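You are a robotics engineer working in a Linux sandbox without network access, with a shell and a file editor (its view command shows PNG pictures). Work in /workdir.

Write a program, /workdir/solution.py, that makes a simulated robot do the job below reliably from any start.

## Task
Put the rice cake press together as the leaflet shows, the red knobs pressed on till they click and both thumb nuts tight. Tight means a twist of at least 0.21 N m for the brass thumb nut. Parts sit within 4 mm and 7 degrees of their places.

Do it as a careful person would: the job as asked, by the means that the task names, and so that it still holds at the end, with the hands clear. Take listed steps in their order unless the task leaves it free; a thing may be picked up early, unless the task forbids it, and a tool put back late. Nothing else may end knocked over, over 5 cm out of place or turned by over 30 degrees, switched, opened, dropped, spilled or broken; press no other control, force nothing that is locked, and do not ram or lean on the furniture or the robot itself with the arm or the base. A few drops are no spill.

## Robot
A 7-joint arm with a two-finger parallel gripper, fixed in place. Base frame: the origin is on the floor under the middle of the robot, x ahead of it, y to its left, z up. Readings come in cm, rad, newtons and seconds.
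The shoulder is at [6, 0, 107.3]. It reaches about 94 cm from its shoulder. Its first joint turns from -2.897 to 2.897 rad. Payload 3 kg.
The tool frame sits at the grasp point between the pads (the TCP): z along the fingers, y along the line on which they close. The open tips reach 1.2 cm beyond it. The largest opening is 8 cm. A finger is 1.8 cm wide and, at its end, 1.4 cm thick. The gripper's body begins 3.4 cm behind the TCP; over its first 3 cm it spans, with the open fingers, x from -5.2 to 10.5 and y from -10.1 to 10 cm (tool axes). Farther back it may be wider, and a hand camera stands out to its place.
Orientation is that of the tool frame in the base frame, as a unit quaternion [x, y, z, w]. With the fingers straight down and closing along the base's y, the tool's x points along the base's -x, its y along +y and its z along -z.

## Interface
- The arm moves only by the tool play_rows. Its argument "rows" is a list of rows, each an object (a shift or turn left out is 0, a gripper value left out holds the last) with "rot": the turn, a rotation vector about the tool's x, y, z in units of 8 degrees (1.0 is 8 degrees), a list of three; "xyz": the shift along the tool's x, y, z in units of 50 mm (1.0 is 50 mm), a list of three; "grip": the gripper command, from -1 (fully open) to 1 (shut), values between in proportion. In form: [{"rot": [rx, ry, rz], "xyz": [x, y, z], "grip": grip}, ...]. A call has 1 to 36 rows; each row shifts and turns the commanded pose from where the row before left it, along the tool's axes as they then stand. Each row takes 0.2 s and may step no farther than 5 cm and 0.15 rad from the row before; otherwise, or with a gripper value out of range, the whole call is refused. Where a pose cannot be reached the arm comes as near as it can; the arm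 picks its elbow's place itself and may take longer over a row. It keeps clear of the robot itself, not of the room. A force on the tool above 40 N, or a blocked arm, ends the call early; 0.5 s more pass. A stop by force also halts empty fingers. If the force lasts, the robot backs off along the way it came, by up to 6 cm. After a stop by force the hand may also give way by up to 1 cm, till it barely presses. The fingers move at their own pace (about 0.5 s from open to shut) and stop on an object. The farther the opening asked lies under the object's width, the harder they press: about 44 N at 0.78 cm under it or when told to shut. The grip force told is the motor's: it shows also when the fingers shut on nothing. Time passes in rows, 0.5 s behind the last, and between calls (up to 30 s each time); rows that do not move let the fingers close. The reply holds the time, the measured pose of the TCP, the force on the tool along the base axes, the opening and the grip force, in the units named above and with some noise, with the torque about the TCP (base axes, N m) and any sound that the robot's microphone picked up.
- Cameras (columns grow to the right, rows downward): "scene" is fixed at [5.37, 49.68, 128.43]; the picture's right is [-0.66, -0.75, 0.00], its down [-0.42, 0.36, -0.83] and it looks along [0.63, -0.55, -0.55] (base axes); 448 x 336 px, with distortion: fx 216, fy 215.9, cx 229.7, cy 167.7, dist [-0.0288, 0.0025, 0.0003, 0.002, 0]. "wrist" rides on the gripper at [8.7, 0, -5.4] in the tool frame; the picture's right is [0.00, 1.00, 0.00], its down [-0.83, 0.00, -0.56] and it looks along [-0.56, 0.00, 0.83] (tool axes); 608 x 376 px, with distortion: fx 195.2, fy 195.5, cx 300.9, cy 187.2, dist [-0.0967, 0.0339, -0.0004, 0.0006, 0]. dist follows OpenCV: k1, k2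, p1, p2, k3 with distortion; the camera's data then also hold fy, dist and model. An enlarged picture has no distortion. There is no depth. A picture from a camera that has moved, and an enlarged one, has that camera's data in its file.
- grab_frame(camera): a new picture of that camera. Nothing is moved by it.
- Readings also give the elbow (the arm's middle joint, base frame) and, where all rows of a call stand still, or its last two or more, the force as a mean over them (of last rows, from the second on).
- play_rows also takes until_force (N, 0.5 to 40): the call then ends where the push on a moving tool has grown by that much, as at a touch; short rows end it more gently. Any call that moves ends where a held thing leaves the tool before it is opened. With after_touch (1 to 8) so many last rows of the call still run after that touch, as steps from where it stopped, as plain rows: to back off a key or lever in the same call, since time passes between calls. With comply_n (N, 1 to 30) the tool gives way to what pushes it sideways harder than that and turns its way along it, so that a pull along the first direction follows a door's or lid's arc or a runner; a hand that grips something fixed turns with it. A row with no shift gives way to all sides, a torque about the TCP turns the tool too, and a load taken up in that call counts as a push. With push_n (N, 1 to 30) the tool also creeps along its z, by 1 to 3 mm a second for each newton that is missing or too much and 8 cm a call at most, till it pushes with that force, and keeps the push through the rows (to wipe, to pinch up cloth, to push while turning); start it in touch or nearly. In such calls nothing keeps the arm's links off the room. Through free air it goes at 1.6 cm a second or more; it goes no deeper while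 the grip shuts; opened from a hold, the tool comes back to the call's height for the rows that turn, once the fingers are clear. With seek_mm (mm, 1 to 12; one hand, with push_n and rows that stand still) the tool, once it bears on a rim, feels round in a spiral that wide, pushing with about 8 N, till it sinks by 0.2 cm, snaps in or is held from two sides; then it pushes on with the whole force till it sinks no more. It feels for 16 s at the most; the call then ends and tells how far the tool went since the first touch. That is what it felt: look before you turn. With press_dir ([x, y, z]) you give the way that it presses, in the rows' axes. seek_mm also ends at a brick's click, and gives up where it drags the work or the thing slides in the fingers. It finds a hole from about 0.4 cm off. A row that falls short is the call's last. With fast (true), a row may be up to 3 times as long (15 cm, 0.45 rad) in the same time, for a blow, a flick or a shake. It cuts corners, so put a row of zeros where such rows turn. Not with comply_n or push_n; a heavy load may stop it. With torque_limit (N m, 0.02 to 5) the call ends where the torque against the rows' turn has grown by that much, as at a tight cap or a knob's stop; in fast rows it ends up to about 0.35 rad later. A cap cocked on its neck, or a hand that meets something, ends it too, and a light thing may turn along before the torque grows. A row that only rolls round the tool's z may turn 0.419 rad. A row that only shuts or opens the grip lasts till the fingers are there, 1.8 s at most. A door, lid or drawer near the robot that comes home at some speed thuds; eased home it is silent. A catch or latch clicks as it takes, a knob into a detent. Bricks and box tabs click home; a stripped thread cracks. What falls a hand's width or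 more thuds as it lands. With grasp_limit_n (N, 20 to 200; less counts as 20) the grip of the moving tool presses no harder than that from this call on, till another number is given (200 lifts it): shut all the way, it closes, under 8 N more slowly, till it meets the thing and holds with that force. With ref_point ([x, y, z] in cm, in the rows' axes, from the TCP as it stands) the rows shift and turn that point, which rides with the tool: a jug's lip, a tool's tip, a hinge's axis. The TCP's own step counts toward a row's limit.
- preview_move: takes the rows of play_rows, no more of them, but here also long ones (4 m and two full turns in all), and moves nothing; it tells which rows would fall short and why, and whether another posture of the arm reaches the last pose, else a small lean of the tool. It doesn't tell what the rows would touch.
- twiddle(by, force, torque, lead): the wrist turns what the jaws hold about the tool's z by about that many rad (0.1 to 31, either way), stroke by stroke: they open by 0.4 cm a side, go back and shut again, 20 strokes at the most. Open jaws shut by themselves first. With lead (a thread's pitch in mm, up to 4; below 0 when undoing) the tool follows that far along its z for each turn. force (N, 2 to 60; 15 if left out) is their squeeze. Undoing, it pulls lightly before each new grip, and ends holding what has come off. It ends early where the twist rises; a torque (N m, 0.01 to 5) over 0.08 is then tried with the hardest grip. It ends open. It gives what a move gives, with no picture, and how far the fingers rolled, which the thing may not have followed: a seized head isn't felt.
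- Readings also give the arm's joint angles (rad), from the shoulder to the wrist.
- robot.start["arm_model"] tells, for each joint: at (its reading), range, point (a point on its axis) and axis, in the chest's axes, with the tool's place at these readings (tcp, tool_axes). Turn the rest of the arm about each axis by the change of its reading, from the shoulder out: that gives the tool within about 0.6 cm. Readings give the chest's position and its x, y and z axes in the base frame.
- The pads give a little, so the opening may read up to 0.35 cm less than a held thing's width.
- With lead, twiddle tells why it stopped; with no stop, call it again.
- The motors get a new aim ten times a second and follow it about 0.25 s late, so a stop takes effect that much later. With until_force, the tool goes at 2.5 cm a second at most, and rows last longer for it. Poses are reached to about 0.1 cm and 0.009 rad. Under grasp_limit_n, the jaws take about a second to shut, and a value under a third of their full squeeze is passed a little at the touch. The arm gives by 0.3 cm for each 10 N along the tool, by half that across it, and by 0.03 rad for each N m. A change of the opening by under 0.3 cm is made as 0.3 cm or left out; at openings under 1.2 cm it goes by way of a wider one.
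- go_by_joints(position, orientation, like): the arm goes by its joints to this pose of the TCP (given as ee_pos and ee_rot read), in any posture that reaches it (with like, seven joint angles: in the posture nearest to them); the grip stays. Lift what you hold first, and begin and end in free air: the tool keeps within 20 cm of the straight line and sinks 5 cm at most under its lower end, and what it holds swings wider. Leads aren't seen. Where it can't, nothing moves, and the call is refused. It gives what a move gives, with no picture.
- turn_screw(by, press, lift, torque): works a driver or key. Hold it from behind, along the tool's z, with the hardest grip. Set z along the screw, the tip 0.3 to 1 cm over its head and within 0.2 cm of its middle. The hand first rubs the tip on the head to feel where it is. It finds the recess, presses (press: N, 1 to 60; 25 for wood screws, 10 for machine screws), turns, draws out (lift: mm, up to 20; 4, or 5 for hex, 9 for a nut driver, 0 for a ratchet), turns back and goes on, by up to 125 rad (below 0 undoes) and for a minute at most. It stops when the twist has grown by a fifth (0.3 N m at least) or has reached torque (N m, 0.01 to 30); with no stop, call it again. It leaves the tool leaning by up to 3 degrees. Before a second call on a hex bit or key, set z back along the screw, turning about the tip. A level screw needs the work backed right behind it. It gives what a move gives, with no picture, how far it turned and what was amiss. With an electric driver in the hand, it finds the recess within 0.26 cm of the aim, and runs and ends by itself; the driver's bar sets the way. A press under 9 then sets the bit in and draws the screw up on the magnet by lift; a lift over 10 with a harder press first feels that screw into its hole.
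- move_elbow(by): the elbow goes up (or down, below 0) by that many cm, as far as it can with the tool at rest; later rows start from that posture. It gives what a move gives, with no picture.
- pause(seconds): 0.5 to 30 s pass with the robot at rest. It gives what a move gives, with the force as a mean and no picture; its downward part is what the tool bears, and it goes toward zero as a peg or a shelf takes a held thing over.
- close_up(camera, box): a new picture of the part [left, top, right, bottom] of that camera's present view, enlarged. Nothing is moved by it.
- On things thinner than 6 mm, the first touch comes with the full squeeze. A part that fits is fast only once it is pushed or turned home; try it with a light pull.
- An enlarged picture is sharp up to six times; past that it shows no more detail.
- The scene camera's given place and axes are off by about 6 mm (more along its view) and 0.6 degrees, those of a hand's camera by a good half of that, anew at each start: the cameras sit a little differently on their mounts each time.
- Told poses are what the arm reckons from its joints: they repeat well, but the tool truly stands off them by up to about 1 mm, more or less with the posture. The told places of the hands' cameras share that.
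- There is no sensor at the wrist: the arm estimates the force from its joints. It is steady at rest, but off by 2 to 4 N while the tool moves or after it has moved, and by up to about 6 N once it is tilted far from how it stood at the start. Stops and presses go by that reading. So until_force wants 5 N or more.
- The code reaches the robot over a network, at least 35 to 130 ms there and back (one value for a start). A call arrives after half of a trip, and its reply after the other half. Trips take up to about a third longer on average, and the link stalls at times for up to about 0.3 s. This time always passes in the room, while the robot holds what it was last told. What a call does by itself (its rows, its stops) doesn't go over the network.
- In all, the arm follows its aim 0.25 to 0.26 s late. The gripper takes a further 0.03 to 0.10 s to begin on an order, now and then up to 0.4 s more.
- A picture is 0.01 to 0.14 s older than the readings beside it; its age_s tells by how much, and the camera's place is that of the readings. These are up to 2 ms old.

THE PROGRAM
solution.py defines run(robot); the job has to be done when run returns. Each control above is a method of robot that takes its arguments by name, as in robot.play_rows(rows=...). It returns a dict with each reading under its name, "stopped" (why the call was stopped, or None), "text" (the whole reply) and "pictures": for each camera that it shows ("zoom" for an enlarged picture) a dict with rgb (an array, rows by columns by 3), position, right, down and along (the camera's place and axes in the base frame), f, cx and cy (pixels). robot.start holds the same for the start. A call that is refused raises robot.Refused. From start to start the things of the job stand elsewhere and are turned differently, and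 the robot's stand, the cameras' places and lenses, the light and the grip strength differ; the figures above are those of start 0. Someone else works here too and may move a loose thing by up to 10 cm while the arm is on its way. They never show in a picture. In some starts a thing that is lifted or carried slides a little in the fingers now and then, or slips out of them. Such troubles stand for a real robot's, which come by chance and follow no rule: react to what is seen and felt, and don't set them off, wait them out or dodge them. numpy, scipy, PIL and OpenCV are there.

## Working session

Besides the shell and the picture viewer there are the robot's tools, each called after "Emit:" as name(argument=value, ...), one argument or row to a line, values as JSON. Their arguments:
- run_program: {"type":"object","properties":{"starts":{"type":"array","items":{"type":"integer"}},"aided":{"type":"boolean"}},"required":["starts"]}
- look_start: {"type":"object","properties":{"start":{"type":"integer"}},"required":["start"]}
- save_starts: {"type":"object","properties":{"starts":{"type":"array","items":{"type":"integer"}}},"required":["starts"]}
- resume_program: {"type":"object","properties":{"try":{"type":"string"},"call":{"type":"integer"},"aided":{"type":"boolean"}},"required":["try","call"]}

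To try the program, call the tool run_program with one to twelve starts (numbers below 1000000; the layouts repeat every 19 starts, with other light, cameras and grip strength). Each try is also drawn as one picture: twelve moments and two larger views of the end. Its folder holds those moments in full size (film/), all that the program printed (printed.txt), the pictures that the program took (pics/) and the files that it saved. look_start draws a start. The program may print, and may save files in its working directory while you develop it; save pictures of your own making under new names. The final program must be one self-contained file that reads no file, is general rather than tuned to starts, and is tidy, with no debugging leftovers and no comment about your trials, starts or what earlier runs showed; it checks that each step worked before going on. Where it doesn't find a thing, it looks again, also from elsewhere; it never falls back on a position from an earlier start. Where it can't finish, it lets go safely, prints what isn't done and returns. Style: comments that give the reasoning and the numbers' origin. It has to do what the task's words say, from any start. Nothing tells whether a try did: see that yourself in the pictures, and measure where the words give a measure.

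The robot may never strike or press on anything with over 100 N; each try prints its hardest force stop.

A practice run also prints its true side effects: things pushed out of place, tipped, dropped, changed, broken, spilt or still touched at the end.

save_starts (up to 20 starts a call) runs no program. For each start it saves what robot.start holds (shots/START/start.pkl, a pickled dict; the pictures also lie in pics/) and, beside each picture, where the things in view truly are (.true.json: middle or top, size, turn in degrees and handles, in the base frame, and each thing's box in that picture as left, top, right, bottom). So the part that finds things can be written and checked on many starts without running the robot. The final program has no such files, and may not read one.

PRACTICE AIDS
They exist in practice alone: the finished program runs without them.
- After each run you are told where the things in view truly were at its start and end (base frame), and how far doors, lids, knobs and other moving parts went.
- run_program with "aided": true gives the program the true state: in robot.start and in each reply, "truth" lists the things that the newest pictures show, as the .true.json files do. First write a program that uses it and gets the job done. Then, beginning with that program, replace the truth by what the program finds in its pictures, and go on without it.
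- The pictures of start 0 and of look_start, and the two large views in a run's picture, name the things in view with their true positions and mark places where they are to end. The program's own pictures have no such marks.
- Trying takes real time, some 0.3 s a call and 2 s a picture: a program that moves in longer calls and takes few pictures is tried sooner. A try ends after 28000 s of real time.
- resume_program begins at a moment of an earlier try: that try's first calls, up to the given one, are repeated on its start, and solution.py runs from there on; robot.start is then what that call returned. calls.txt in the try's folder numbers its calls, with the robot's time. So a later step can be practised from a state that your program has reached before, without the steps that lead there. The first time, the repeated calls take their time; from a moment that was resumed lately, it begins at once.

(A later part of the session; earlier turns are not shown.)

View /workdir/start0/pics/000_scene.png

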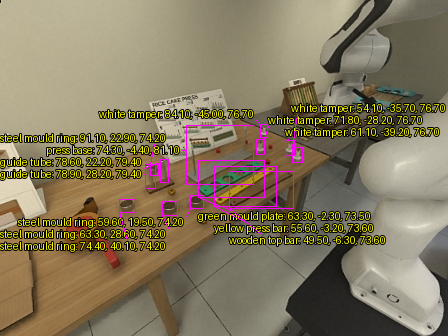

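Emit:
run_program(
  starts=[0,1,2,3,4,5,6,7,8,9],
)

```text
start 0: the program ran to its end; ended at 38 s after 22 calls; force stops 0; side effects: none; picture: runs/030_start0/film.png
truly, at the start (base frame, cm): press base middle [74.3, -4.4, 81.1], turned -88.0 degrees; green mould plate middle [63.3, -2.3, 73.5], turned 90.0 degrees; yellow press bar middle [55.6, -3.2, 73.6], turned -87.0 degrees; wooden top bar middle [49.5, -6.3, 73.6], turned -93.0 degrees; steel mould ring middle [59.6, 19.5, 74.2], turned 40.0 degrees; white tamper middle [61.1, -39.2, 76.7], turned -6.0 degrees; steel mould ring middle [63.3, 28.6, 74.2], turned -111.0 degrees; white tamper middle [71.8, -28.2, 76.7], turned 154.0 degrees; steel mould ring middle [91.1, 22.9, 74.2], turned -116.0 degrees; white tamper middle [84.1, -45.0, 76.7], turned 47.0 degrees; steel mould ring middle [74.4, 40.1, 74.2], turned -28.0 degrees; white tamper middle [54.1, -35.7, 76.7], turned 32.0 degrees; guide tube middle [78.9, 28.2, 79.4], turned -93.0 degrees; guide tube middle [78.6, 22.2, 79.4], turned -93.0 degrees; red knob middle [83.9, -29.5, 73.9], turned -8.0 degrees; red knob middle [61.4, -22.4, 73.9], turned -23.0 degrees
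truly, at the end (base frame, cm): press base middle [74.3, -4.4, 81.1], turned -88.0 degrees; green mould plate middle [63.3, -2.3, 73.5], turned 90.0 degrees; yellow press bar middle [55.6, -3.2, 73.6], turned -87.0 degrees; wooden top bar middle [49.5, -6.3, 73.6], turned -93.0 degrees; steel mould ring middle [59.6, 19.5, 74.2], turned 40.0 degrees; white tamper middle [61.1, -39.2, 76.7], turned -6.0 degrees; steel mould ring middle [63.3, 28.6, 74.2], turned -111.0 degrees; white tamper middle [71.8, -28.2, 76.7], turned 154.0 degrees; steel mould ring middle [91.1, 22.9, 74.2], turned -116.0 degrees; white tamper middle [84.1, -45.0, 76.7], turned 47.0 degrees; steel mould ring middle [74.4, 40.1, 74.2], turned -28.0 degrees; white tamper middle [54.1, -35.7, 76.7], turned 32.0 degrees; guide tube middle [78.9, 28.2, 79.4], turned -93.0 degrees; guide tube middle [78.6, 22.2, 79.4], turned -93.0 degrees; red knob middle [83.9, -29.5, 73.9], turned -8.0 degrees; red knob middle [70.8, -35.5, 73.9], turned 17.0 degrees

start 1: the program ran to its end; ended at 39 s after 22 calls; force stops 0; side effects: none; picture: runs/030_start1/film.png
truly, at the start (base frame, cm): press base middle [45.3, 45.5, 81.1], turned 137.0 degrees; green mould plate middle [37.3, 37.6, 73.5], turned -45.0 degrees; yellow press bar middle [32.5, 32.4, 73.6], turned -47.0 degrees; wooden top bar middle [28.9, 28.6, 73.6], turned -45.0 degrees; steel mould ring middle [14.4, 44.9, 74.2], turned -25.0 degrees; white tamper middle [57.4, 24.7, 76.7], turned 96.0 degrees; steel mould ring middle [13.0, 56.1, 74.2], turned 79.0 degrees; white tamper middle [55.6, 1.8, 76.7], turned -139.0 degrees; steel mould ring middle [24.4, 82.1, 74.2], turned 71.0 degrees; white tamper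 middle [68.6, 34.1, 76.7], turned -109.0 degrees; steel mould ring middle [21.5, 52.6, 74.2], turned 127.0 degrees; white tamper middle [72.6, 16.3, 76.7], turned 76.0 degrees; guide tube middle [24.2, 70.5, 79.4], turned -50.0 degrees; guide tube middle [28.0, 65.9, 79.4], turned -50.0 degrees; red knob middle [61.0, 9.9, 73.9], turned 76.0 degrees; red knob middle [52.1, 10.3, 73.9], turned 103.0 degrees
truly, at the end (base frame, cm): press base middle [45.3, 45.5, 81.1], turned 137.0 degrees; green mould plate middle [37.3, 37.6, 73.5], turned -45.0 degrees; yellow press bar middle [32.5, 32.4, 73.6], turned -47.0 degrees; wooden top bar middle [28.9, 28.6, 73.6], turned -45.0 degrees; steel mould ring middle [14.4, 44.9, 74.2], turned -25.0 degrees; white tamper middle [57.4, 24.7, 76.7], turned 96.0 degrees; steel mould ring middle [13.0, 56.1, 74.2], turned 79.0 degrees; white tamper middle [55.6, 1.8, 76.7], turned -139.0 degrees; steel mould ring middle [24.4, 82.1, 74.2], turned 71.0 degrees; white tamper middle [68.6, 34.1, 76.7], turned -109.0 degrees; steel mould ring middle [21.5, 52.6, 74.2], turned 127.0 degrees; white tamper middle [72.6, 16.3, 76.7], turned 76.0 degrees; guide tube middle [24.2, 70.5, 79.4], turned -50.0 degrees; guide tube middle [28.0, 65.9, 79.4], turned -50.0 degrees; red knob middle [61.0, 9.9, 73.9], turned 76.0 degrees; red knob middle [52.1, 10.3, 73.9], turned 103.0 degrees

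start 2: the program ran to its end; ended at 39 s after 22 calls; force stops 0; side effects: none; picture: runs/030_start2/film.png
truly, at the start (base frame, cm): press base middle [47.1, 35.8, 81.1], turned -42.0 degrees; green mould plate middle [38.9, 30.4, 73.5], turned -45.0 degrees; yellow press bar middle [27.3, 31.0, 73.6], turned -43.0 degrees; wooden top bar middle [28.1, 19.7, 73.6], turned -44.0 degrees; steel mould ring middle [9.3, 55.5, 74.2], turned -131.0 degrees; white tamper middle [52.9, 6.2, 76.7], turned 179.0 degrees; steel mould ring middle [20.5, 60.3, 74.2], turned 68.0 degrees; white tamper middle [73.7, 8.3, 76.7], turned -84.0 degrees; steel mould ring middle [25.4, 50.6, 74.2], turned 23.0 degrees; white tamper middle [57.1, 12.1, 76.7], turned 145.0 degrees; steel mould ring middle [15.9, 66.2, 74.2], turned -45.0 degrees; white tamper middle [58.5, -1.7, 76.7], turned -65.0 degrees; guide tube middle [33.0, 70.2, 79.4], turned -67.0 degrees; guide tube middle [35.4, 64.6, 79.4], turned -67.0 degrees; red knob middle [46.5, 9.0, 73.9], turned -71.0 degrees; red knob middle [69.9, 18.3, 73.9], turned -154.0 degrees
truly, at the end (base frame, cm): press base middle [47.1, 35.8, 81.1], turned -42.0 degrees; green mould plate middle [38.9, 30.4, 73.5], turned -45.0 degrees; yellow press bar middle [27.3, 31.0, 73.6], turned -43.0 degrees; wooden top bar middle [28.1, 19.7, 73.6], turned -44.0 degrees; steel mould ring middle [9.3, 55.5, 74.2], turned -131.0 degrees; white tamper middle [52.9, 6.2, 76.7], turned 179.0 degrees; steel mould ring middle [20.5, 60.3, 74.2], turned 68.0 degrees; white tamper middle [73.7, 8.3, 76.7], turned -84.0 degrees; steel mould ring middle [25.4, 50.6, 74.2], turned 23.0 degrees; white tamper middle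 [57.1, 12.1, 76.7], turned 145.0 degrees; steel mould ring middle [15.9, 66.2, 74.2], turned -45.0 degrees; white tamper middle [58.5, -1.7, 76.7], turned -65.0 degrees; guide tube middle [33.0, 70.2, 79.4], turned -67.0 degrees; guide tube middle [35.4, 64.6, 79.4], turned -67.0 degrees; red knob middle [46.5, 9.0, 73.9], turned -71.0 degrees; red knob middle [69.9, 18.3, 73.9], turned -154.0 degrees

start 3: the program ran to its end; ended at 36 s after 22 calls; force stops 0; side effects: none; picture: runs/030_start3/film.png
truly, at the start (base frame, cm): press base middle [70.6, 8.0, 81.1], turned -93.0 degrees; green mould plate middle [60.4, 3.0, 73.5], turned -89.0 degrees; yellow press bar middle [52.7, 9.4, 73.6], turned -94.0 degrees; wooden top bar middle [44.5, 6.9, 73.6], turned -88.0 degrees; steel mould ring middle [49.7, 32.4, 74.2], turned 19.0 degrees; white tamper middle [45.4, -14.9, 76.7], turned -135.0 degrees; steel mould ring middle [67.9, 48.9, 74.2], turned -85.0 degrees; white tamper middle [59.3, -33.1, 76.7], turned -10.0 degrees; steel mould ring middle [44.5, 48.3, 74.2], turned 48.0 degrees; white tamper middle [74.5, -28.0, 76.7], turned 173.0 degrees; steel mould ring middle [58.0, 51.9, 74.2], turned -58.0 degrees; white tamper middle [52.0, -32.4, 76.7], turned -159.0 degrees; guide tube middle [63.8, 40.7, 79.4], turned -97.0 degrees; guide tube middle [63.0, 34.8, 79.4], turned -97.0 degrees; red knob middle [79.1, 6.8, 73.9], turned 51.0 degrees; red knob middle [61.2, -17.7, 73.9], turned -168.0 degrees
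truly, at the end (base frame, cm): press base middle [70.6, 8.0, 81.1], turned -93.0 degrees; green mould plate middle [60.4, 3.0, 73.5], turned -89.0 degrees; yellow press bar middle [52.7, 9.4, 73.6], turned -94.0 degrees; wooden top bar middle [44.5, 6.9, 73.6], turned -88.0 degrees; steel mould ring middle [49.7, 32.4, 74.2], turned 19.0 degrees; white tamper middle [45.4, -14.9, 76.7], turned -135.0 degrees; steel mould ring middle [67.9, 48.9, 74.2], turned -85.0 degrees; white tamper middle [59.3, -33.1, 76.7], turned -10.0 degrees; steel mould ring middle [44.5, 48.3, 74.2], turned 48.0 degrees; white tamper middle [74.5, -28.0, 76.7], turned 173.0 degrees; steel mould ring middle [58.0, 51.9, 74.2], turned -58.0 degrees; white tamper middle [52.0, -32.4, 76.7], turned -159.0 degrees; guide tube middle [63.8, 40.7, 79.4], turned -97.0 degrees; guide tube middle [63.0, 34.8, 79.4], turned -97.0 degrees; red knob middle [79.1, 6.8, 73.9], turned 51.0 degrees; red knob middle [69.8, -19.4, 73.9], turned 154.0 degrees

start 4: the program ran to its end; ended at 36 s after 22 calls; force stops 0; side effects: none; picture: runs/030_start4/film.png
truly, at the start (base frame, cm): press base middle [47.7, 42.0, 81.1], turned -44.0 degrees; green mould plate middle [45.3, 30.1, 73.5], turned -46.0 degrees; yellow press bar middle [35.5, 28.7, 73.6], turned -44.0 degrees; wooden top bar middle [30.1, 25.7, 73.6], turned -41.0 degrees; steel mould ring middle [19.5, 70.0, 74.2], turned -69.0 degrees; white tamper middle [64.0, 13.7, 76.7], turned 87.0 degrees; steel mould ring middle [13.1, 58.7, 74.2], turned 103.0 degrees; white tamper middle [69.8, 6.7, 76.7], turned 16.0 degrees; steel mould ring middle [29.3, 45.5, 74.2], turned 19.0 degrees; white tamper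 middle [76.7, 18.7, 76.7], turned -152.0 degrees; steel mould ring middle [36.4, 73.1, 74.2], turned 176.0 degrees; white tamper middle [49.7, 12.7, 76.7], turned -68.0 degrees; guide tube middle [28.9, 62.9, 79.4], turned -38.0 degrees; guide tube middle [33.6, 59.2, 79.4], turned -38.0 degrees; red knob middle [69.6, 33.4, 73.9], turned 129.0 degrees; red knob middle [74.0, 11.7, 73.9], turned -69.0 degrees
truly, at the end (base frame, cm): press base middle [47.7, 42.0, 81.1], turned -44.0 degrees; green mould plate middle [45.3, 30.1, 73.5], turned -46.0 degrees; yellow press bar middle [35.5, 28.7, 73.6], turned -44.0 degrees; wooden top bar middle [30.1, 25.7, 73.6], turned -41.0 degrees; steel mould ring middle [19.5, 70.0, 74.2], turned -69.0 degrees; white tamper middle [64.0, 13.7, 76.7], turned 87.0 degrees; steel mould ring middle [13.1, 58.7, 74.2], turned 103.0 degrees; white tamper middle [69.8, 6.7, 76.7], turned 16.0 degrees; steel mould ring middle [29.3, 45.5, 74.2], turned 19.0 degrees; white tamper middle [76.7, 18.7, 76.7], turned -152.0 degrees; steel mould ring middle [36.4, 73.1, 74.2], turned 176.0 degrees; white tamper middle [49.7, 12.7, 76.7], turned -68.0 degrees; guide tube middle [28.9, 62.9, 79.4], turned -38.0 degrees; guide tube middle [33.6, 59.2, 79.4], turned -38.0 degrees; red knob middle [69.6, 33.4, 73.9], turned 129.0 degrees; red knob middle [74.0, 11.7, 73.9], turned -69.0 degrees

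start 5: the program ran to its end; ended at 35 s after 22 calls; force stops 0; side effects: none; picture: runs/030_start5/film.png
truly, at the start (base frame, cm): press base middle [53.8, -32.8, 81.1], turned -135.0 degrees; green mould plate middle [46.0, -25.9, 73.5], turned -136.0 degrees; yellow press bar middle [38.8, -22.4, 73.6], turned -134.0 degrees; wooden top bar middle [37.5, -14.1, 73.6], turned -129.0 degrees; steel mould ring middle [74.6, 11.0, 74.2], turned 80.0 degrees; white tamper middle [16.3, -31.2, 76.7], turned 90.0 degrees; steel mould ring middle [60.0, -8.1, 74.2], turned -62.0 degrees; white tamper middle [4.1, -39.6, 76.7], turned -119.0 degrees; steel mould ring middle [91.5, -10.2, 74.2], turned 21.0 degrees; white tamper middle [14.4, -42.5, 76.7], turned -107.0 degrees; steel mould ring middle [72.5, 0.3, 74.2], turned -129.0 degrees; white tamper middle [27.4, -41.5, 76.7], turned -26.0 degrees; guide tube middle [77.1, -13.0, 79.4], turned -120.0 degrees; guide tube middle [74.1, -18.2, 79.4], turned -120.0 degrees; red knob middle [43.1, -52.5, 73.9], turned -94.0 degrees; red knob middle [24.0, -60.9, 73.9], turned -152.0 degrees
truly, at the end (base frame, cm): press base middle [53.8, -32.8, 81.1], turned -135.0 degrees; green mould plate middle [46.0, -25.9, 73.5], turned -136.0 degrees; yellow press bar middle [38.8, -22.4, 73.6], turned -134.0 degrees; wooden top bar middle [37.5, -14.1, 73.6], turned -129.0 degrees; white tamper middle [16.3, -31.2, 76.7], turned 90.0 degrees; steel mould ring middle [60.0, -8.1, 74.2], turned -62.0 degrees; white tamper middle [4.1, -39.6, 76.7], turned -119.0 degrees; steel mould ring middle [91.5, -10.2, 74.2], turned 21.0 degrees; white tamper middle [14.4, -42.5, 76.7], turned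 -107.0 degrees; white tamper middle [27.4, -41.5, 76.7], turned -26.0 degrees; guide tube middle [77.1, -13.0, 79.4], turned -120.0 degrees; guide tube middle [74.1, -18.2, 79.4], turned -120.0 degrees; red knob middle [43.1, -52.5, 73.9], turned -94.0 degrees; red knob middle [24.0, -60.9, 73.9], turned -152.0 degrees; red knob middle [16.4, -49.3, 73.9], turned 12.0 degrees; red knob middle [29.4, -53.7, 73.9], turned -22.0 degrees

start 6: the program ran to its end; ended at 37 s after 22 calls; force stops 0; side effects: none; picture: runs/030_start6/film.png
truly, at the start (base frame, cm): press base middle [50.9, 48.2, 81.1], turned -49.0 degrees; green mould plate middle [44.6, 38.5, 73.5], turned -45.0 degrees; yellow press bar middle [41.5, 31.5, 73.6], turned -42.0 degrees; wooden top bar middle [35.3, 29.4, 73.6], turned -46.0 degrees; steel mould ring middle [11.8, 57.6, 74.2], turned 66.0 degrees; white tamper middle [54.8, 12.8, 76.7], turned -50.0 degrees; steel mould ring middle [18.6, 44.0, 74.2], turned 179.0 degrees; white tamper middle [70.5, 5.3, 76.7], turned 43.0 degrees; steel mould ring middle [31.2, 64.9, 74.2], turned -27.0 degrees; white tamper middle [59.3, 5.2, 76.7], turned -65.0 degrees; steel mould ring middle [24.1, 59.6, 74.2], turned 24.0 degrees; white tamper middle [70.5, 27.1, 76.7], turned 135.0 degrees; guide tube middle [34.7, 76.7, 79.4], turned -36.0 degrees; guide tube middle [39.5, 73.1, 79.4], turned -36.0 degrees; red knob middle [64.7, 47.2, 73.9], turned -108.0 degrees; red knob middle [65.4, 23.1, 73.9], turned -110.0 degrees
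truly, at the end (base frame, cm): press base middle [50.9, 48.2, 81.1], turned -49.0 degrees; green mould plate middle [44.6, 38.5, 73.5], turned -45.0 degrees; yellow press bar middle [41.5, 31.5, 73.6], turned -42.0 degrees; wooden top bar middle [35.3, 29.4, 73.6], turned -46.0 degrees; steel mould ring middle [11.8, 57.6, 74.2], turned 66.0 degrees; white tamper middle [54.8, 12.8, 76.7], turned -50.0 degrees; steel mould ring middle [18.6, 44.0, 74.2], turned 179.0 degrees; white tamper middle [70.5, 5.3, 76.7], turned 43.0 degrees; steel mould ring middle [31.2, 64.9, 74.2], turned -27.0 degrees; white tamper middle [59.3, 5.2, 76.7], turned -65.0 degrees; steel mould ring middle [24.1, 59.6, 74.2], turned 24.0 degrees; white tamper middle [70.5, 27.1, 76.7], turned 135.0 degrees; guide tube middle [34.7, 76.7, 79.4], turned -36.0 degrees; guide tube middle [39.5, 73.1, 79.4], turned -36.0 degrees; red knob middle [64.7, 47.2, 73.9], turned -108.0 degrees; red knob middle [65.4, 23.1, 73.9], turned -110.0 degrees

start 7: the program ran to its end; ended at 49 s after 28 calls; force stops 0; side effects: none; picture: runs/030_start7/film.png
truly, at the start (base frame, cm): press base middle [31.1, 52.3, 81.1], turned -47.0 degrees; green mould plate middle [23.4, 45.6, 73.5], turned -43.0 degrees; yellow press bar middle [19.4, 38.0, 73.6], turned -46.0 degrees; wooden top bar middle [17.3, 31.2, 73.6], turned -44.0 degrees; steel mould ring middle [2.6, 53.9, 74.2], turned 104.0 degrees; white tamper middle [49.0, 34.9, 76.7], turned -72.0 degrees; steel mould ring middle [-15.1, 68.3, 74.2], turned -98.0 degrees; white tamper middle [55.3, 19.4, 76.7], turned -53.0 degrees; steel mould ring middle [9.1, 70.1, 74.2], turned -166.0 degrees; white tamper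 middle [38.3, 16.3, 76.7], turned 144.0 degrees; steel mould ring middle [-2.6, 82.3, 74.2], turned 54.0 degrees; white tamper middle [46.5, 8.4, 76.7], turned -67.0 degrees; guide tube middle [13.4, 83.6, 79.4], turned -73.0 degrees; guide tube middle [15.2, 77.9, 79.4], turned -73.0 degrees; red knob middle [46.1, 25.9, 73.9], turned 64.0 degrees; red knob middle [39.2, 29.7, 73.9], turned 122.0 degrees
truly, at the end (base frame, cm): press base middle [31.1, 52.3, 81.1], turned -47.0 degrees; green mould plate middle [23.4, 45.6, 73.5], turned -43.0 degrees; yellow press bar middle [19.4, 38.0, 73.6], turned -46.0 degrees; wooden top bar middle [17.3, 31.2, 73.6], turned -44.0 degrees; steel mould ring middle [2.6, 53.9, 74.2], turned 104.0 degrees; white tamper middle [49.0, 34.9, 76.7], turned -72.0 degrees; steel mould ring middle [-15.1, 68.3, 74.2], turned -98.0 degrees; white tamper middle [55.3, 19.4, 76.7], turned -53.0 degrees; steel mould ring middle [9.1, 70.1, 74.2], turned -166.0 degrees; white tamper middle [38.3, 16.3, 76.7], turned 144.0 degrees; steel mould ring middle [-2.6, 82.3, 74.2], turned 54.0 degrees; white tamper middle [46.5, 8.4, 76.7], turned -67.0 degrees; guide tube middle [13.4, 83.6, 79.4], turned -73.0 degrees; guide tube middle [15.2, 77.9, 79.4], turned -73.0 degrees; red knob middle [46.1, 25.9, 73.9], turned 64.0 degrees; red knob middle [39.2, 29.7, 73.9], turned 122.0 degrees

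start 8: the program ran to its end; ended at 37 s after 22 calls; force stops 0; side effects: none; picture: runs/030_start8/film.png
truly, at the start (base frame, cm): press base middle [67.9, 31.4, 81.1], turned -45.0 degrees; green mould plate middle [41.6, 42.8, 73.5], turned 134.0 degrees; yellow press bar middle [37.5, 35.0, 73.6], turned -42.0 degrees; wooden top bar middle [32.1, 31.7, 73.6], turned -44.0 degrees; steel mould ring middle [11.8, 69.6, 74.2], turned -167.0 degrees; white tamper middle [52.9, 20.7, 76.7], turned -37.0 degrees; steel mould ring middle [18.9, 64.3, 74.2], turned 179.0 degrees; white tamper middle [66.4, 15.8, 76.7], turned -29.0 degrees; steel mould ring middle [25.6, 56.6, 74.2], turned -132.0 degrees; white tamper middle [58.4, 7.8, 76.7], turned -66.0 degrees; steel mould ring middle [33.0, 76.3, 74.2], turned 163.0 degrees; white tamper middle [74.1, 12.6, 76.7], turned 30.0 degrees; guide tube middle [27.6, 69.9, 79.4], turned -51.0 degrees; guide tube middle [31.3, 65.2, 79.4], turned -51.0 degrees; red knob middle [74.8, 39.3, 73.9], turned 88.0 degrees; red knob middle [79.1, 41.8, 73.9], turned 15.0 degrees
truly, at the end (base frame, cm): press base middle [67.9, 31.4, 81.1], turned -45.0 degrees; green mould plate middle [41.6, 42.8, 73.5], turned 134.0 degrees; yellow press bar middle [37.5, 35.0, 73.6], turned -42.0 degrees; wooden top bar middle [32.1, 31.7, 73.6], turned -44.0 degrees; steel mould ring middle [11.8, 69.6, 74.2], turned -167.0 degrees; white tamper middle [52.9, 20.7, 76.7], turned -37.0 degrees; steel mould ring middle [18.9, 64.3, 74.2], turned 179.0 degrees; white tamper middle [66.4, 15.8, 76.7], turned -29.0 degrees; steel mould ring middle [25.6, 56.6, 74.2], turned -132.0 degrees; white tamper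 middle [58.4, 7.8, 76.7], turned -66.0 degrees; steel mould ring middle [33.0, 76.3, 74.2], turned 163.0 degrees; white tamper middle [74.1, 12.6, 76.7], turned 30.0 degrees; guide tube middle [27.6, 69.9, 79.4], turned -51.0 degrees; guide tube middle [31.3, 65.2, 79.4], turned -51.0 degrees; red knob middle [74.8, 39.3, 73.9], turned 88.0 degrees; red knob middle [79.1, 41.8, 73.9], turned 15.0 degrees

start 9: the program ran to its end; ended at 37 s after 22 calls; force stops 0; side effects: none; picture: runs/030_start9/film.png
truly, at the start (base frame, cm): press base middle [53.6, 53.5, 81.1], turned -45.0 degrees; green mould plate middle [49.7, 43.3, 73.5], turned -47.0 degrees; yellow press bar middle [43.8, 37.8, 73.6], turned -41.0 degrees; wooden top bar middle [38.6, 31.6, 73.6], turned -45.0 degrees; steel mould ring middle [16.7, 75.5, 74.2], turned 118.0 degrees; white tamper middle [67.0, 27.9, 76.7], turned -89.0 degrees; steel mould ring middle [18.0, 64.0, 74.2], turned 146.0 degrees; white tamper middle [59.8, 16.2, 76.7], turned 24.0 degrees; steel mould ring middle [35.1, 59.1, 74.2], turned 116.0 degrees; white tamper middle [74.6, 31.8, 76.7], turned -117.0 degrees; steel mould ring middle [24.1, 52.4, 74.2], turned -34.0 degrees; white tamper middle [81.0, 45.7, 76.7], turned 2.0 degrees; guide tube middle [32.2, 80.7, 79.4], turned -23.0 degrees; guide tube middle [37.8, 78.3, 79.4], turned -23.0 degrees; red knob middle [55.6, 62.9, 73.9], turned -152.0 degrees; red knob middle [70.1, 20.7, 73.9], turned 150.0 degrees
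truly, at the end (base frame, cm): press base middle [53.6, 53.5, 81.1], turned -45.0 degrees; green mould plate middle [49.7, 43.3, 73.5], turned -47.0 degrees; yellow press bar middle [43.8, 37.8, 73.6], turned -41.0 degrees; wooden top bar middle [38.6, 31.6, 73.6], turned -45.0 degrees; steel mould ring middle [16.7, 75.5, 74.2], turned 118.0 degrees; white tamper middle [67.0, 27.9, 76.7], turned -89.0 degrees; steel mould ring middle [18.0, 64.0, 74.2], turned 146.0 degrees; white tamper middle [59.8, 16.2, 76.7], turned 24.0 degrees; steel mould ring middle [35.1, 59.1, 74.2], turned 116.0 degrees; white tamper middle [74.6, 31.8, 76.7], turned -117.0 degrees; steel mould ring middle [24.1, 52.4, 74.2], turned -34.0 degrees; white tamper middle [81.0, 45.7, 76.7], turned 2.0 degrees; guide tube middle [32.2, 80.7, 79.4], turned -23.0 degrees; guide tube middle [37.8, 78.3, 79.4], turned -23.0 degrees; red knob middle [55.6, 62.9, 73.9], turned -152.0 degrees; red knob middle [70.1, 20.7, 73.9], turned 150.0 degrees
```

Emit:
run_program(
  starts=[10,11,12,13,14,15,16,17,18],
)

```text
start 10: the program ran to its end; ended at 36 s after 22 calls; force stops 0; side effects: none; picture: runs/031_start10/film.png
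truly, at the start (base frame, cm): press base middle [36.2, 48.3, 81.1], turned -40.0 degrees; green mould plate middle [27.5, 41.2, 73.5], turned -44.0 degrees; yellow press bar middle [26.2, 33.3, 73.6], turned -45.0 degrees; wooden top bar middle [19.2, 30.2, 73.6], turned -44.0 degrees; steel mould ring middle [6.1, 50.7, 74.2], turned 101.0 degrees; white tamper middle [33.9, 15.0, 76.7], turned -39.0 degrees; steel mould ring middle [19.3, 82.3, 74.2], turned 46.0 degrees; white tamper middle [53.6, 18.2, 76.7], turned -17.0 degrees; steel mould ring middle [-1.4, 68.1, 74.2], turned 106.0 degrees; white tamper middle [45.6, 5.2, 76.7], turned 0.0 degrees; steel mould ring middle [3.9, 73.7, 74.2], turned -59.0 degrees; white tamper middle [52.0, 26.5, 76.7], turned -126.0 degrees; guide tube middle [13.0, 70.6, 79.4], turned -56.0 degrees; guide tube middle [16.4, 65.7, 79.4], turned -56.0 degrees; red knob middle [61.2, 42.2, 73.9], turned 79.0 degrees; red knob middle [40.9, 17.1, 73.9], turned 5.0 degrees
truly, at the end (base frame, cm): press base middle [36.2, 48.3, 81.1], turned -40.0 degrees; green mould plate middle [27.5, 41.2, 73.5], turned -44.0 degrees; yellow press bar middle [26.2, 33.3, 73.6], turned -45.0 degrees; wooden top bar middle [19.2, 30.2, 73.6], turned -44.0 degrees; steel mould ring middle [6.1, 50.7, 74.2], turned 101.0 degrees; white tamper middle [33.9, 15.0, 76.7], turned -39.0 degrees; steel mould ring middle [19.3, 82.3, 74.2], turned 46.0 degrees; white tamper middle [53.6, 18.2, 76.7], turned -17.0 degrees; steel mould ring middle [-1.4, 68.1, 74.2], turned 106.0 degrees; white tamper middle [45.6, 5.2, 76.7], turned 0.0 degrees; steel mould ring middle [3.9, 73.7, 74.2], turned -59.0 degrees; white tamper middle [52.0, 26.5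, 76.7], turned -126.0 degrees; guide tube middle [13.0, 70.6, 79.4], turned -56.0 degrees; guide tube middle [16.4, 65.7, 79.4], turned -56.0 degrees; red knob middle [61.2, 42.2, 73.9], turned 79.0 degrees; red knob middle [40.9, 17.1, 73.9], turned 5.0 degrees

start 11: the program ran to its end; ended at 40 s after 24 calls; force stops 0; side effects: none; picture: runs/031_start11/film.png
truly, at the start (base frame, cm): press base middle [51.2, 59.8, 81.1], turned -39.0 degrees; green mould plate middle [45.5, 46.1, 73.5], turned 143.0 degrees; yellow press bar middle [36.6, 41.9, 73.6], turned -45.0 degrees; wooden top bar middle [33.3, 38.2, 73.6], turned -45.0 degrees; steel mould ring middle [5.1, 64.6, 74.2], turned -8.0 degrees; white tamper middle [60.2, 30.7, 76.7], turned -43.0 degrees; steel mould ring middle [28.4, 83.8, 74.2], turned 89.0 degrees; white tamper middle [52.6, 18.3, 76.7], turned -140.0 degrees; steel mould ring middle [21.2, 61.1, 74.2], turned -158.0 degrees; white tamper middle [75.3, 25.1, 76.7], turned 41.0 degrees; steel mould ring middle [14.0, 76.8, 74.2], turned -37.0 degrees; white tamper middle [60.2, 15.3, 76.7], turned 117.0 degrees; guide tube middle [24.9, 74.4, 79.4], turned -67.0 degrees; guide tube middle [27.2, 68.9, 79.4], turned -67.0 degrees; red knob middle [65.4, 40.9, 73.9], turned -69.0 degrees; red knob middle [69.8, 28.8, 73.9], turned 2.0 degrees
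truly, at the end (base frame, cm): press base middle [51.2, 59.8, 81.1], turned -39.0 degrees; green mould plate middle [45.5, 46.1, 73.5], turned 143.0 degrees; yellow press bar middle [36.6, 41.9, 73.6], turned -45.0 degrees; wooden top bar middle [33.3, 38.2, 73.6], turned -45.0 degrees; white tamper middle [60.2, 30.7, 76.7], turned -43.0 degrees; steel mould ring middle [28.4, 83.8, 74.2], turned 89.0 degrees; white tamper middle [52.6, 18.3, 76.7], turned -140.0 degrees; steel mould ring middle [21.2, 61.1, 74.2], turned -158.0 degrees; white tamper middle [75.3, 25.1, 76.7], turned 41.0 degrees; white tamper middle [60.2, 15.3, 76.7], turned 117.0 degrees; guide tube middle [24.9, 74.4, 79.4], turned -67.0 degrees; guide tube middle [27.2, 68.9, 79.4], turned -67.0 degrees; red knob middle [65.4, 40.9, 73.9], turned -69.0 degrees; red knob middle [69.8, 28.8, 73.9], turned 2.0 degrees; red knob middle [77.9, 33.0, 73.9], turned -57.0 degrees; red knob middle [70.3, 39.5, 73.9], turned 151.0 degrees

start 12: the program ran to its end; ended at 36 s after 22 calls; force stops 0; side effects: none; picture: runs/031_start12/film.png
truly, at the start (base frame, cm): press base middle [67.2, 8.3, 81.1], turned -101.0 degrees; green mould plate middle [54.0, 9.0, 73.5], turned -90.0 degrees; yellow press bar middle [45.4, 8.0, 73.6], turned -91.0 degrees; wooden top bar middle [38.8, 5.6, 73.6], turned -88.0 degrees; steel mould ring middle [39.7, 30.7, 74.2], turned 162.0 degrees; white tamper middle [64.0, -14.4, 76.7], turned 53.0 degrees; steel mould ring middle [48.4, 30.7, 74.2], turned -91.0 degrees; white tamper middle [52.6, -30.1, 76.7], turned 113.0 degrees; steel mould ring middle [40.6, 47.9, 74.2], turned 87.0 degrees; white tamper middle [46.5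, -13.7, 76.7], turned 123.0 degrees; steel mould ring middle [49.7, 44.3, 74.2], turned -11.0 degrees; white tamper middle [63.3, -27.3, 76.7], turned 173.0 degrees; guide tube middle [61.7, 38.8, 79.4], turned -99.0 degrees; guide tube middle [60.8, 32.9, 79.4], turned -99.0 degrees; red knob middle [72.1, -18.2, 73.9], turned 146.0 degrees; red knob middle [52.8, -22.8, 73.9], turned -126.0 degrees
truly, at the end (base frame, cm): press base middle [67.2, 8.3, 81.1], turned -101.0 degrees; green mould plate middle [54.0, 9.0, 73.5], turned -90.0 degrees; yellow press bar middle [45.4, 8.0, 73.6], turned -91.0 degrees; wooden top bar middle [38.8, 5.6, 73.6], turned -88.0 degrees; steel mould ring middle [39.7, 30.7, 74.2], turned 162.0 degrees; white tamper middle [64.0, -14.4, 76.7], turned 53.0 degrees; steel mould ring middle [48.4, 30.7, 74.2], turned -91.0 degrees; white tamper middle [52.6, -30.1, 76.7], turned 113.0 degrees; steel mould ring middle [40.6, 47.9, 74.2], turned 87.0 degrees; white tamper middle [46.5, -13.7, 76.7], turned 123.0 degrees; steel mould ring middle [49.7, 44.3, 74.2], turned -11.0 degrees; white tamper middle [63.3, -27.3, 76.7], turned 173.0 degrees; guide tube middle [61.7, 38.8, 79.4], turned -99.0 degrees; guide tube middle [60.8, 32.9, 79.4], turned -99.0 degrees; red knob middle [72.1, -18.2, 73.9], turned 146.0 degrees; red knob middle [52.8, -22.8, 73.9], turned -126.0 degrees

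start 13: the program ran to its end; ended at 36 s after 22 calls; force stops 0; side effects: none; picture: runs/031_start13/film.png
truly, at the start (base frame, cm): press base middle [45.3, 38.5, 81.1], turned -42.0 degrees; green mould plate middle [38.7, 29.7, 73.5], turned -48.0 degrees; yellow press bar middle [33.4, 24.9, 73.6], turned -45.0 degrees; wooden top bar middle [28.8, 20.9, 73.6], turned -49.0 degrees; steel mould ring middle [12.3, 37.7, 74.2], turned -161.0 degrees; white tamper middle [52.3, 12.7, 76.7], turned 137.0 degrees; steel mould ring middle [3.1, 46.6, 74.2], turned -162.0 degrees; white tamper middle [64.9, 18.2, 76.7], turned 81.0 degrees; steel mould ring middle [10.1, 54.5, 74.2], turned 140.0 degrees; white tamper middle [59.0, 3.9, 76.7], turned -40.0 degrees; steel mould ring middle [18.4, 49.2, 74.2], turned -15.0 degrees; white tamper middle [70.6, 9.2, 76.7], turned 52.0 degrees; guide tube middle [22.3, 58.6, 79.4], turned -13.0 degrees; guide tube middle [28.1, 57.2, 79.4], turned -13.0 degrees; red knob middle [54.3, 6.8, 73.9], turned -149.0 degrees; red knob middle [56.1, 19.0, 73.9], turned 107.0 degrees
truly, at the end (base frame, cm): press base middle [45.3, 38.5, 81.1], turned -42.0 degrees; green mould plate middle [38.7, 29.7, 73.5], turned -48.0 degrees; yellow press bar middle [33.4, 24.9, 73.6], turned -45.0 degrees; wooden top bar middle [28.8, 20.9, 73.6], turned -49.0 degrees; steel mould ring middle [12.3, 37.7, 74.2], turned -161.0 degrees; white tamper middle [52.3, 12.7, 76.7], turned 137.0 degrees; steel mould ring middle [3.1, 46.6, 74.2], turned -162.0 degrees; white tamper middle [64.9, 18.2, 76.7], turned 81.0 degrees; steel mould ring middle [10.1, 54.5, 74.2], turned 140.0 degrees; white tamper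 middle [59.0, 3.9, 76.7], turned -40.0 degrees; steel mould ring middle [18.4, 49.2, 74.2], turned -15.0 degrees; white tamper middle [70.6, 9.2, 76.7], turned 52.0 degrees; guide tube middle [22.3, 58.6, 79.4], turned -13.0 degrees; guide tube middle [28.1, 57.2, 79.4], turned -13.0 degrees; red knob middle [54.3, 6.8, 73.9], turned -149.0 degrees; red knob middle [56.1, 19.0, 73.9], turned 107.0 degrees

start 14: the program ran to its end; ended at 36 s after 22 calls; force stops 0; side effects: none; picture: runs/031_start14/film.png
truly, at the start (base frame, cm): press base middle [60.9, 29.7, 81.1], turned -43.0 degrees; green mould plate middle [52.8, 24.1, 73.5], turned -46.0 degrees; yellow press bar middle [51.7, 14.1, 73.6], turned -50.0 degrees; wooden top bar middle [33.7, 21.1, 73.6], turned -46.0 degrees; steel mould ring middle [43.0, 68.3, 74.2], turned -30.0 degrees; white tamper middle [66.4, -2.5, 76.7], turned 51.0 degrees; steel mould ring middle [30.5, 44.8, 74.2], turned -124.0 degrees; white tamper middle [87.1, 4.2, 76.7], turned 140.0 degrees; steel mould ring middle [36.6, 39.9, 74.2], turned -42.0 degrees; white tamper middle [87.8, 13.2, 76.7], turned -110.0 degrees; steel mould ring middle [13.9, 48.0, 74.2], turned 99.0 degrees; white tamper middle [79.3, 8.0, 76.7], turned 119.0 degrees; guide tube middle [40.9, 54.6, 79.4], turned -42.0 degrees; guide tube middle [45.4, 50.6, 79.4], turned -42.0 degrees; red knob middle [82.4, 18.2, 73.9], turned 68.0 degrees; red knob middle [57.9, -2.1, 73.9], turned 175.0 degrees
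truly, at the end (base frame, cm): press base middle [60.9, 29.7, 81.1], turned -43.0 degrees; green mould plate middle [52.8, 24.1, 73.5], turned -46.0 degrees; yellow press bar middle [51.7, 14.1, 73.6], turned -50.0 degrees; wooden top bar middle [33.7, 21.1, 73.6], turned -46.0 degrees; steel mould ring middle [43.0, 68.3, 74.2], turned -30.0 degrees; white tamper middle [66.4, -2.5, 76.7], turned 51.0 degrees; steel mould ring middle [30.5, 44.8, 74.2], turned -124.0 degrees; steel mould ring middle [36.6, 39.9, 74.2], turned -42.0 degrees; white tamper middle [87.8, 13.2, 76.7], turned -110.0 degrees; steel mould ring middle [13.9, 48.0, 74.2], turned 99.0 degrees; white tamper middle [79.3, 8.0, 76.7], turned 119.0 degrees; guide tube middle [40.9, 54.6, 79.4], turned -42.0 degrees; guide tube middle [45.4, 50.6, 79.4], turned -42.0 degrees; red knob middle [82.4, 18.2, 73.9], turned 68.0 degrees; red knob middle [73.4, -1.2, 73.9], turned 140.0 degrees; red knob middle [77.0, 1.1, 73.9], turned 112.0 degrees

start 15: the program ran to its end; ended at 36 s after 22 calls; force stops 0; side effects: none; picture: runs/031_start15/film.png
truly, at the start (base frame, cm): press base middle [71.8, -1.9, 81.1], turned -93.0 degrees; green mould plate middle [60.9, 3.0, 73.5], turned -93.0 degrees; yellow press bar middle [52.0, 3.9, 73.6], turned -92.0 degrees; wooden top bar middle [45.7, 4.8, 73.6], turned -88.0 degrees; steel mould ring middle [61.4, 44.3, 74.2], turned -22.0 degrees; white tamper middle [55.5, -19.8, 76.7], turned 57.0 degrees; steel mould ring middle [46.3, 41.0, 74.2], turned -60.0 degrees; white tamper middle [44.3, -18.4, 76.7], turned 46.0 degrees; steel mould ring middle [76.9, 47.7, 74.2], turned -140.0 degrees; white tamper middle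 [49.4, -29.5, 76.7], turned 61.0 degrees; steel mould ring middle [82.5, 34.3, 74.2], turned 77.0 degrees; white tamper middle [85.1, -31.8, 76.7], turned 139.0 degrees; guide tube middle [69.4, 34.4, 79.4], turned -89.0 degrees; guide tube middle [69.5, 28.4, 79.4], turned -89.0 degrees; red knob middle [78.6, -29.9, 73.9], turned 78.0 degrees; red knob middle [63.0, -18.1, 73.9], turned 17.0 degrees
truly, at the end (base frame, cm): press base middle [71.8, -1.9, 81.1], turned -93.0 degrees; green mould plate middle [60.9, 3.0, 73.5], turned -93.0 degrees; yellow press bar middle [52.0, 3.9, 73.6], turned -92.0 degrees; wooden top bar middle [45.7, 4.8, 73.6], turned -88.0 degrees; steel mould ring middle [61.4, 44.3, 74.2], turned -22.0 degrees; white tamper middle [55.5, -19.8, 76.7], turned 57.0 degrees; steel mould ring middle [46.3, 41.0, 74.2], turned -60.0 degrees; white tamper middle [44.3, -18.4, 76.7], turned 46.0 degrees; white tamper middle [49.4, -29.5, 76.7], turned 61.0 degrees; steel mould ring middle [82.5, 34.3, 74.2], turned 77.0 degrees; white tamper middle [85.1, -31.8, 76.7], turned 139.0 degrees; guide tube middle [69.4, 34.4, 79.4], turned -89.0 degrees; guide tube middle [69.5, 28.4, 79.4], turned -89.0 degrees; red knob middle [78.6, -29.9, 73.9], turned 78.0 degrees; red knob middle [63.0, -18.1, 73.9], turned 17.0 degrees; red knob middle [61.5, -25.9, 73.9], turned 33.0 degrees

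start 16: the program ran to its end; ended at 38 s after 22 calls; force stops 0; side effects: none; picture: runs/031_start16/film.png
truly, at the start (base frame, cm): press base middle [47.0, 43.6, 81.1], turned -44.0 degrees; green mould plate middle [41.0, 35.0, 73.5], turned 134.0 degrees; yellow press bar middle [34.9, 29.8, 73.6], turned -48.0 degrees; wooden top bar middle [22.6, 31.7, 73.6], turned -47.0 degrees; steel mould ring middle [4.8, 67.1, 74.2], turned -131.0 degrees; white tamper middle [75.3, 29.0, 76.7], turned 136.0 degrees; steel mould ring middle [10.2, 57.6, 74.2], turned -146.0 degrees; white tamper middle [61.6, 8.1, 76.7], turned -149.0 degrees; steel mould ring middle [16.6, 70.6, 74.2], turned 123.0 degrees; white tamper middle [66.4, 24.7, 76.7], turned 151.0 degrees; steel mould ring middle [36.7, 78.0, 74.2], turned -152.0 degrees; white tamper middle [70.4, 14.9, 76.7], turned -38.0 degrees; guide tube middle [27.4, 69.0, 79.4], turned -48.0 degrees; guide tube middle [31.5, 64.6, 79.4], turned -48.0 degrees; red knob middle [64.7, 38.4, 73.9], turned -11.0 degrees; red knob middle [52.3, 51.4, 73.9], turned -178.0 degrees
truly, at the end (base frame, cm): press base middle [47.0, 43.6, 81.1], turned -44.0 degrees; green mould plate middle [41.0, 35.0, 73.5], turned 134.0 degrees; yellow press bar middle [34.9, 29.8, 73.6], turned -48.0 degrees; wooden top bar middle [22.6, 31.7, 73.6], turned -47.0 degrees; steel mould ring middle [4.8, 67.1, 74.2], turned -131.0 degrees; white tamper middle [75.3, 29.0, 76.7], turned 136.0 degrees; steel mould ring middle [10.2, 57.6, 74.2], turned -146.0 degrees; steel mould ring middle [16.6, 70.6, 74.2], turned 123.0 degrees; white tamper middle [66.4, 24.7, 76.7], turned 151.0 degrees; steel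 mould ring middle [36.7, 78.0, 74.2], turned -152.0 degrees; white tamper middle [70.4, 14.9, 76.7], turned -38.0 degrees; guide tube middle [27.4, 69.0, 79.4], turned -48.0 degrees; guide tube middle [31.5, 64.6, 79.4], turned -48.0 degrees; red knob middle [64.7, 38.4, 73.9], turned -11.0 degrees; red knob middle [52.3, 51.4, 73.9], turned -178.0 degrees; red knob middle [48.4, 13.5, 73.9], turned -127.0 degrees

start 17: the program ran to its end; ended at 36 s after 22 calls; force stops 0; side effects: none; picture: runs/031_start17/film.png
truly, at the start (base frame, cm): press base middle [73.2, 5.0, 81.1], turned -93.0 degrees; green mould plate middle [60.2, 6.8, 73.5], turned -95.0 degrees; yellow press bar middle [51.7, 4.6, 73.6], turned -87.0 degrees; wooden top bar middle [44.0, 4.8, 73.6], turned -89.0 degrees; steel mould ring middle [54.9, 44.9, 74.2], turned -86.0 degrees; white tamper middle [58.6, -22.0, 76.7], turned 100.0 degrees; steel mould ring middle [50.8, 27.4, 74.2], turned -146.0 degrees; white tamper middle [68.5, -24.8, 76.7], turned -141.0 degrees; steel mould ring middle [86.7, 32.7, 74.2], turned -52.0 degrees; white tamper middle [53.1, -29.1, 76.7], turned -58.0 degrees; steel mould ring middle [64.2, 29.1, 74.2], turned -166.0 degrees; white tamper middle [81.8, -24.8, 76.7], turned 68.0 degrees; guide tube middle [74.3, 37.9, 79.4], turned -102.0 degrees; guide tube middle [73.1, 32.1, 79.4], turned -102.0 degrees; red knob middle [67.3, -16.9, 73.9], turned 147.0 degrees; red knob middle [41.7, -15.8, 73.9], turned -128.0 degrees
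truly, at the end (base frame, cm): press base middle [73.2, 5.0, 81.1], turned -93.0 degrees; green mould plate middle [60.2, 6.8, 73.5], turned -95.0 degrees; yellow press bar middle [51.7, 4.6, 73.6], turned -87.0 degrees; wooden top bar middle [44.0, 4.8, 73.6], turned -89.0 degrees; steel mould ring middle [54.9, 44.9, 74.2], turned -86.0 degrees; white tamper middle [58.6, -22.0, 76.7], turned 100.0 degrees; steel mould ring middle [50.8, 27.4, 74.2], turned -146.0 degrees; white tamper middle [68.5, -24.8, 76.7], turned -141.0 degrees; steel mould ring middle [86.7, 32.7, 74.2], turned -52.0 degrees; white tamper middle [53.1, -29.1, 76.7], turned -58.0 degrees; steel mould ring middle [64.2, 29.1, 74.2], turned -166.0 degrees; white tamper middle [81.8, -24.8, 76.7], turned 68.0 degrees; guide tube middle [74.3, 37.9, 79.4], turned -102.0 degrees; guide tube middle [73.1, 32.1, 79.4], turned -102.0 degrees; red knob middle [67.3, -16.9, 73.9], turned 147.0 degrees; red knob middle [41.7, -15.8, 73.9], turned -128.0 degrees

start 18: the program ran to its end; ended at 39 s after 22 calls; force stops 0; side effects: none; picture: runs/031_start18/film.png
truly, at the start (base frame, cm): press base middle [42.7, 53.1, 81.1], turned -38.0 degrees; green mould plate middle [34.1, 42.8, 73.5], turned -46.0 degrees; yellow press bar middle [36.1, 31.2, 73.6], turned -46.0 degrees; wooden top bar middle [21.9, 36.0, 73.6], turned -46.0 degrees; steel mould ring middle [4.8, 50.8, 74.2], turned -164.0 degrees; white tamper middle [43.8, 12.0, 76.7], turned 50.0 degrees; steel mould ring middle [6.5, 63.1, 74.2], turned -102.0 degrees; white tamper middle [48.4, 27.2, 76.7], turned 121.0 degrees; steel mould ring middle [9.5, 79.5, 74.2], turned 64.0 degrees; white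 tamper middle [61.5, 14.9, 76.7], turned -83.0 degrees; steel mould ring middle [-1.4, 59.0, 74.2], turned -135.0 degrees; white tamper middle [68.3, 33.6, 76.7], turned 109.0 degrees; guide tube middle [21.9, 76.5, 79.4], turned -47.0 degrees; guide tube middle [26.0, 72.1, 79.4], turned -47.0 degrees; red knob middle [83.1, 28.8, 73.9], turned 86.0 degrees; red knob middle [78.9, 38.1, 73.9], turned 115.0 degrees
truly, at the end (base frame, cm): press base middle [42.7, 53.1, 81.1], turned -38.0 degrees; green mould plate middle [34.1, 42.8, 73.5], turned -46.0 degrees; yellow press bar middle [36.1, 31.2, 73.6], turned -46.0 degrees; wooden top bar middle [21.9, 36.0, 73.6], turned -46.0 degrees; steel mould ring middle [4.8, 50.8, 74.2], turned -164.0 degrees; white tamper middle [43.8, 12.0, 76.7], turned 50.0 degrees; steel mould ring middle [6.5, 63.1, 74.2], turned -102.0 degrees; white tamper middle [48.4, 27.2, 76.7], turned 121.0 degrees; steel mould ring middle [9.5, 79.5, 74.2], turned 64.0 degrees; steel mould ring middle [-1.4, 59.0, 74.2], turned -135.0 degrees; white tamper middle [68.3, 33.6, 76.7], turned 109.0 degrees; guide tube middle [21.9, 76.5, 79.4], turned -47.0 degrees; guide tube middle [26.0, 72.1, 79.4], turned -47.0 degrees; red knob middle [53.2, 21.3, 73.9], turned -169.0 degrees; red knob middle [60.7, 30.4, 73.9], turned -166.0 degrees; brass thumb nut middle [17.5, 59.1, 73.8], turned 108.0 degrees
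```

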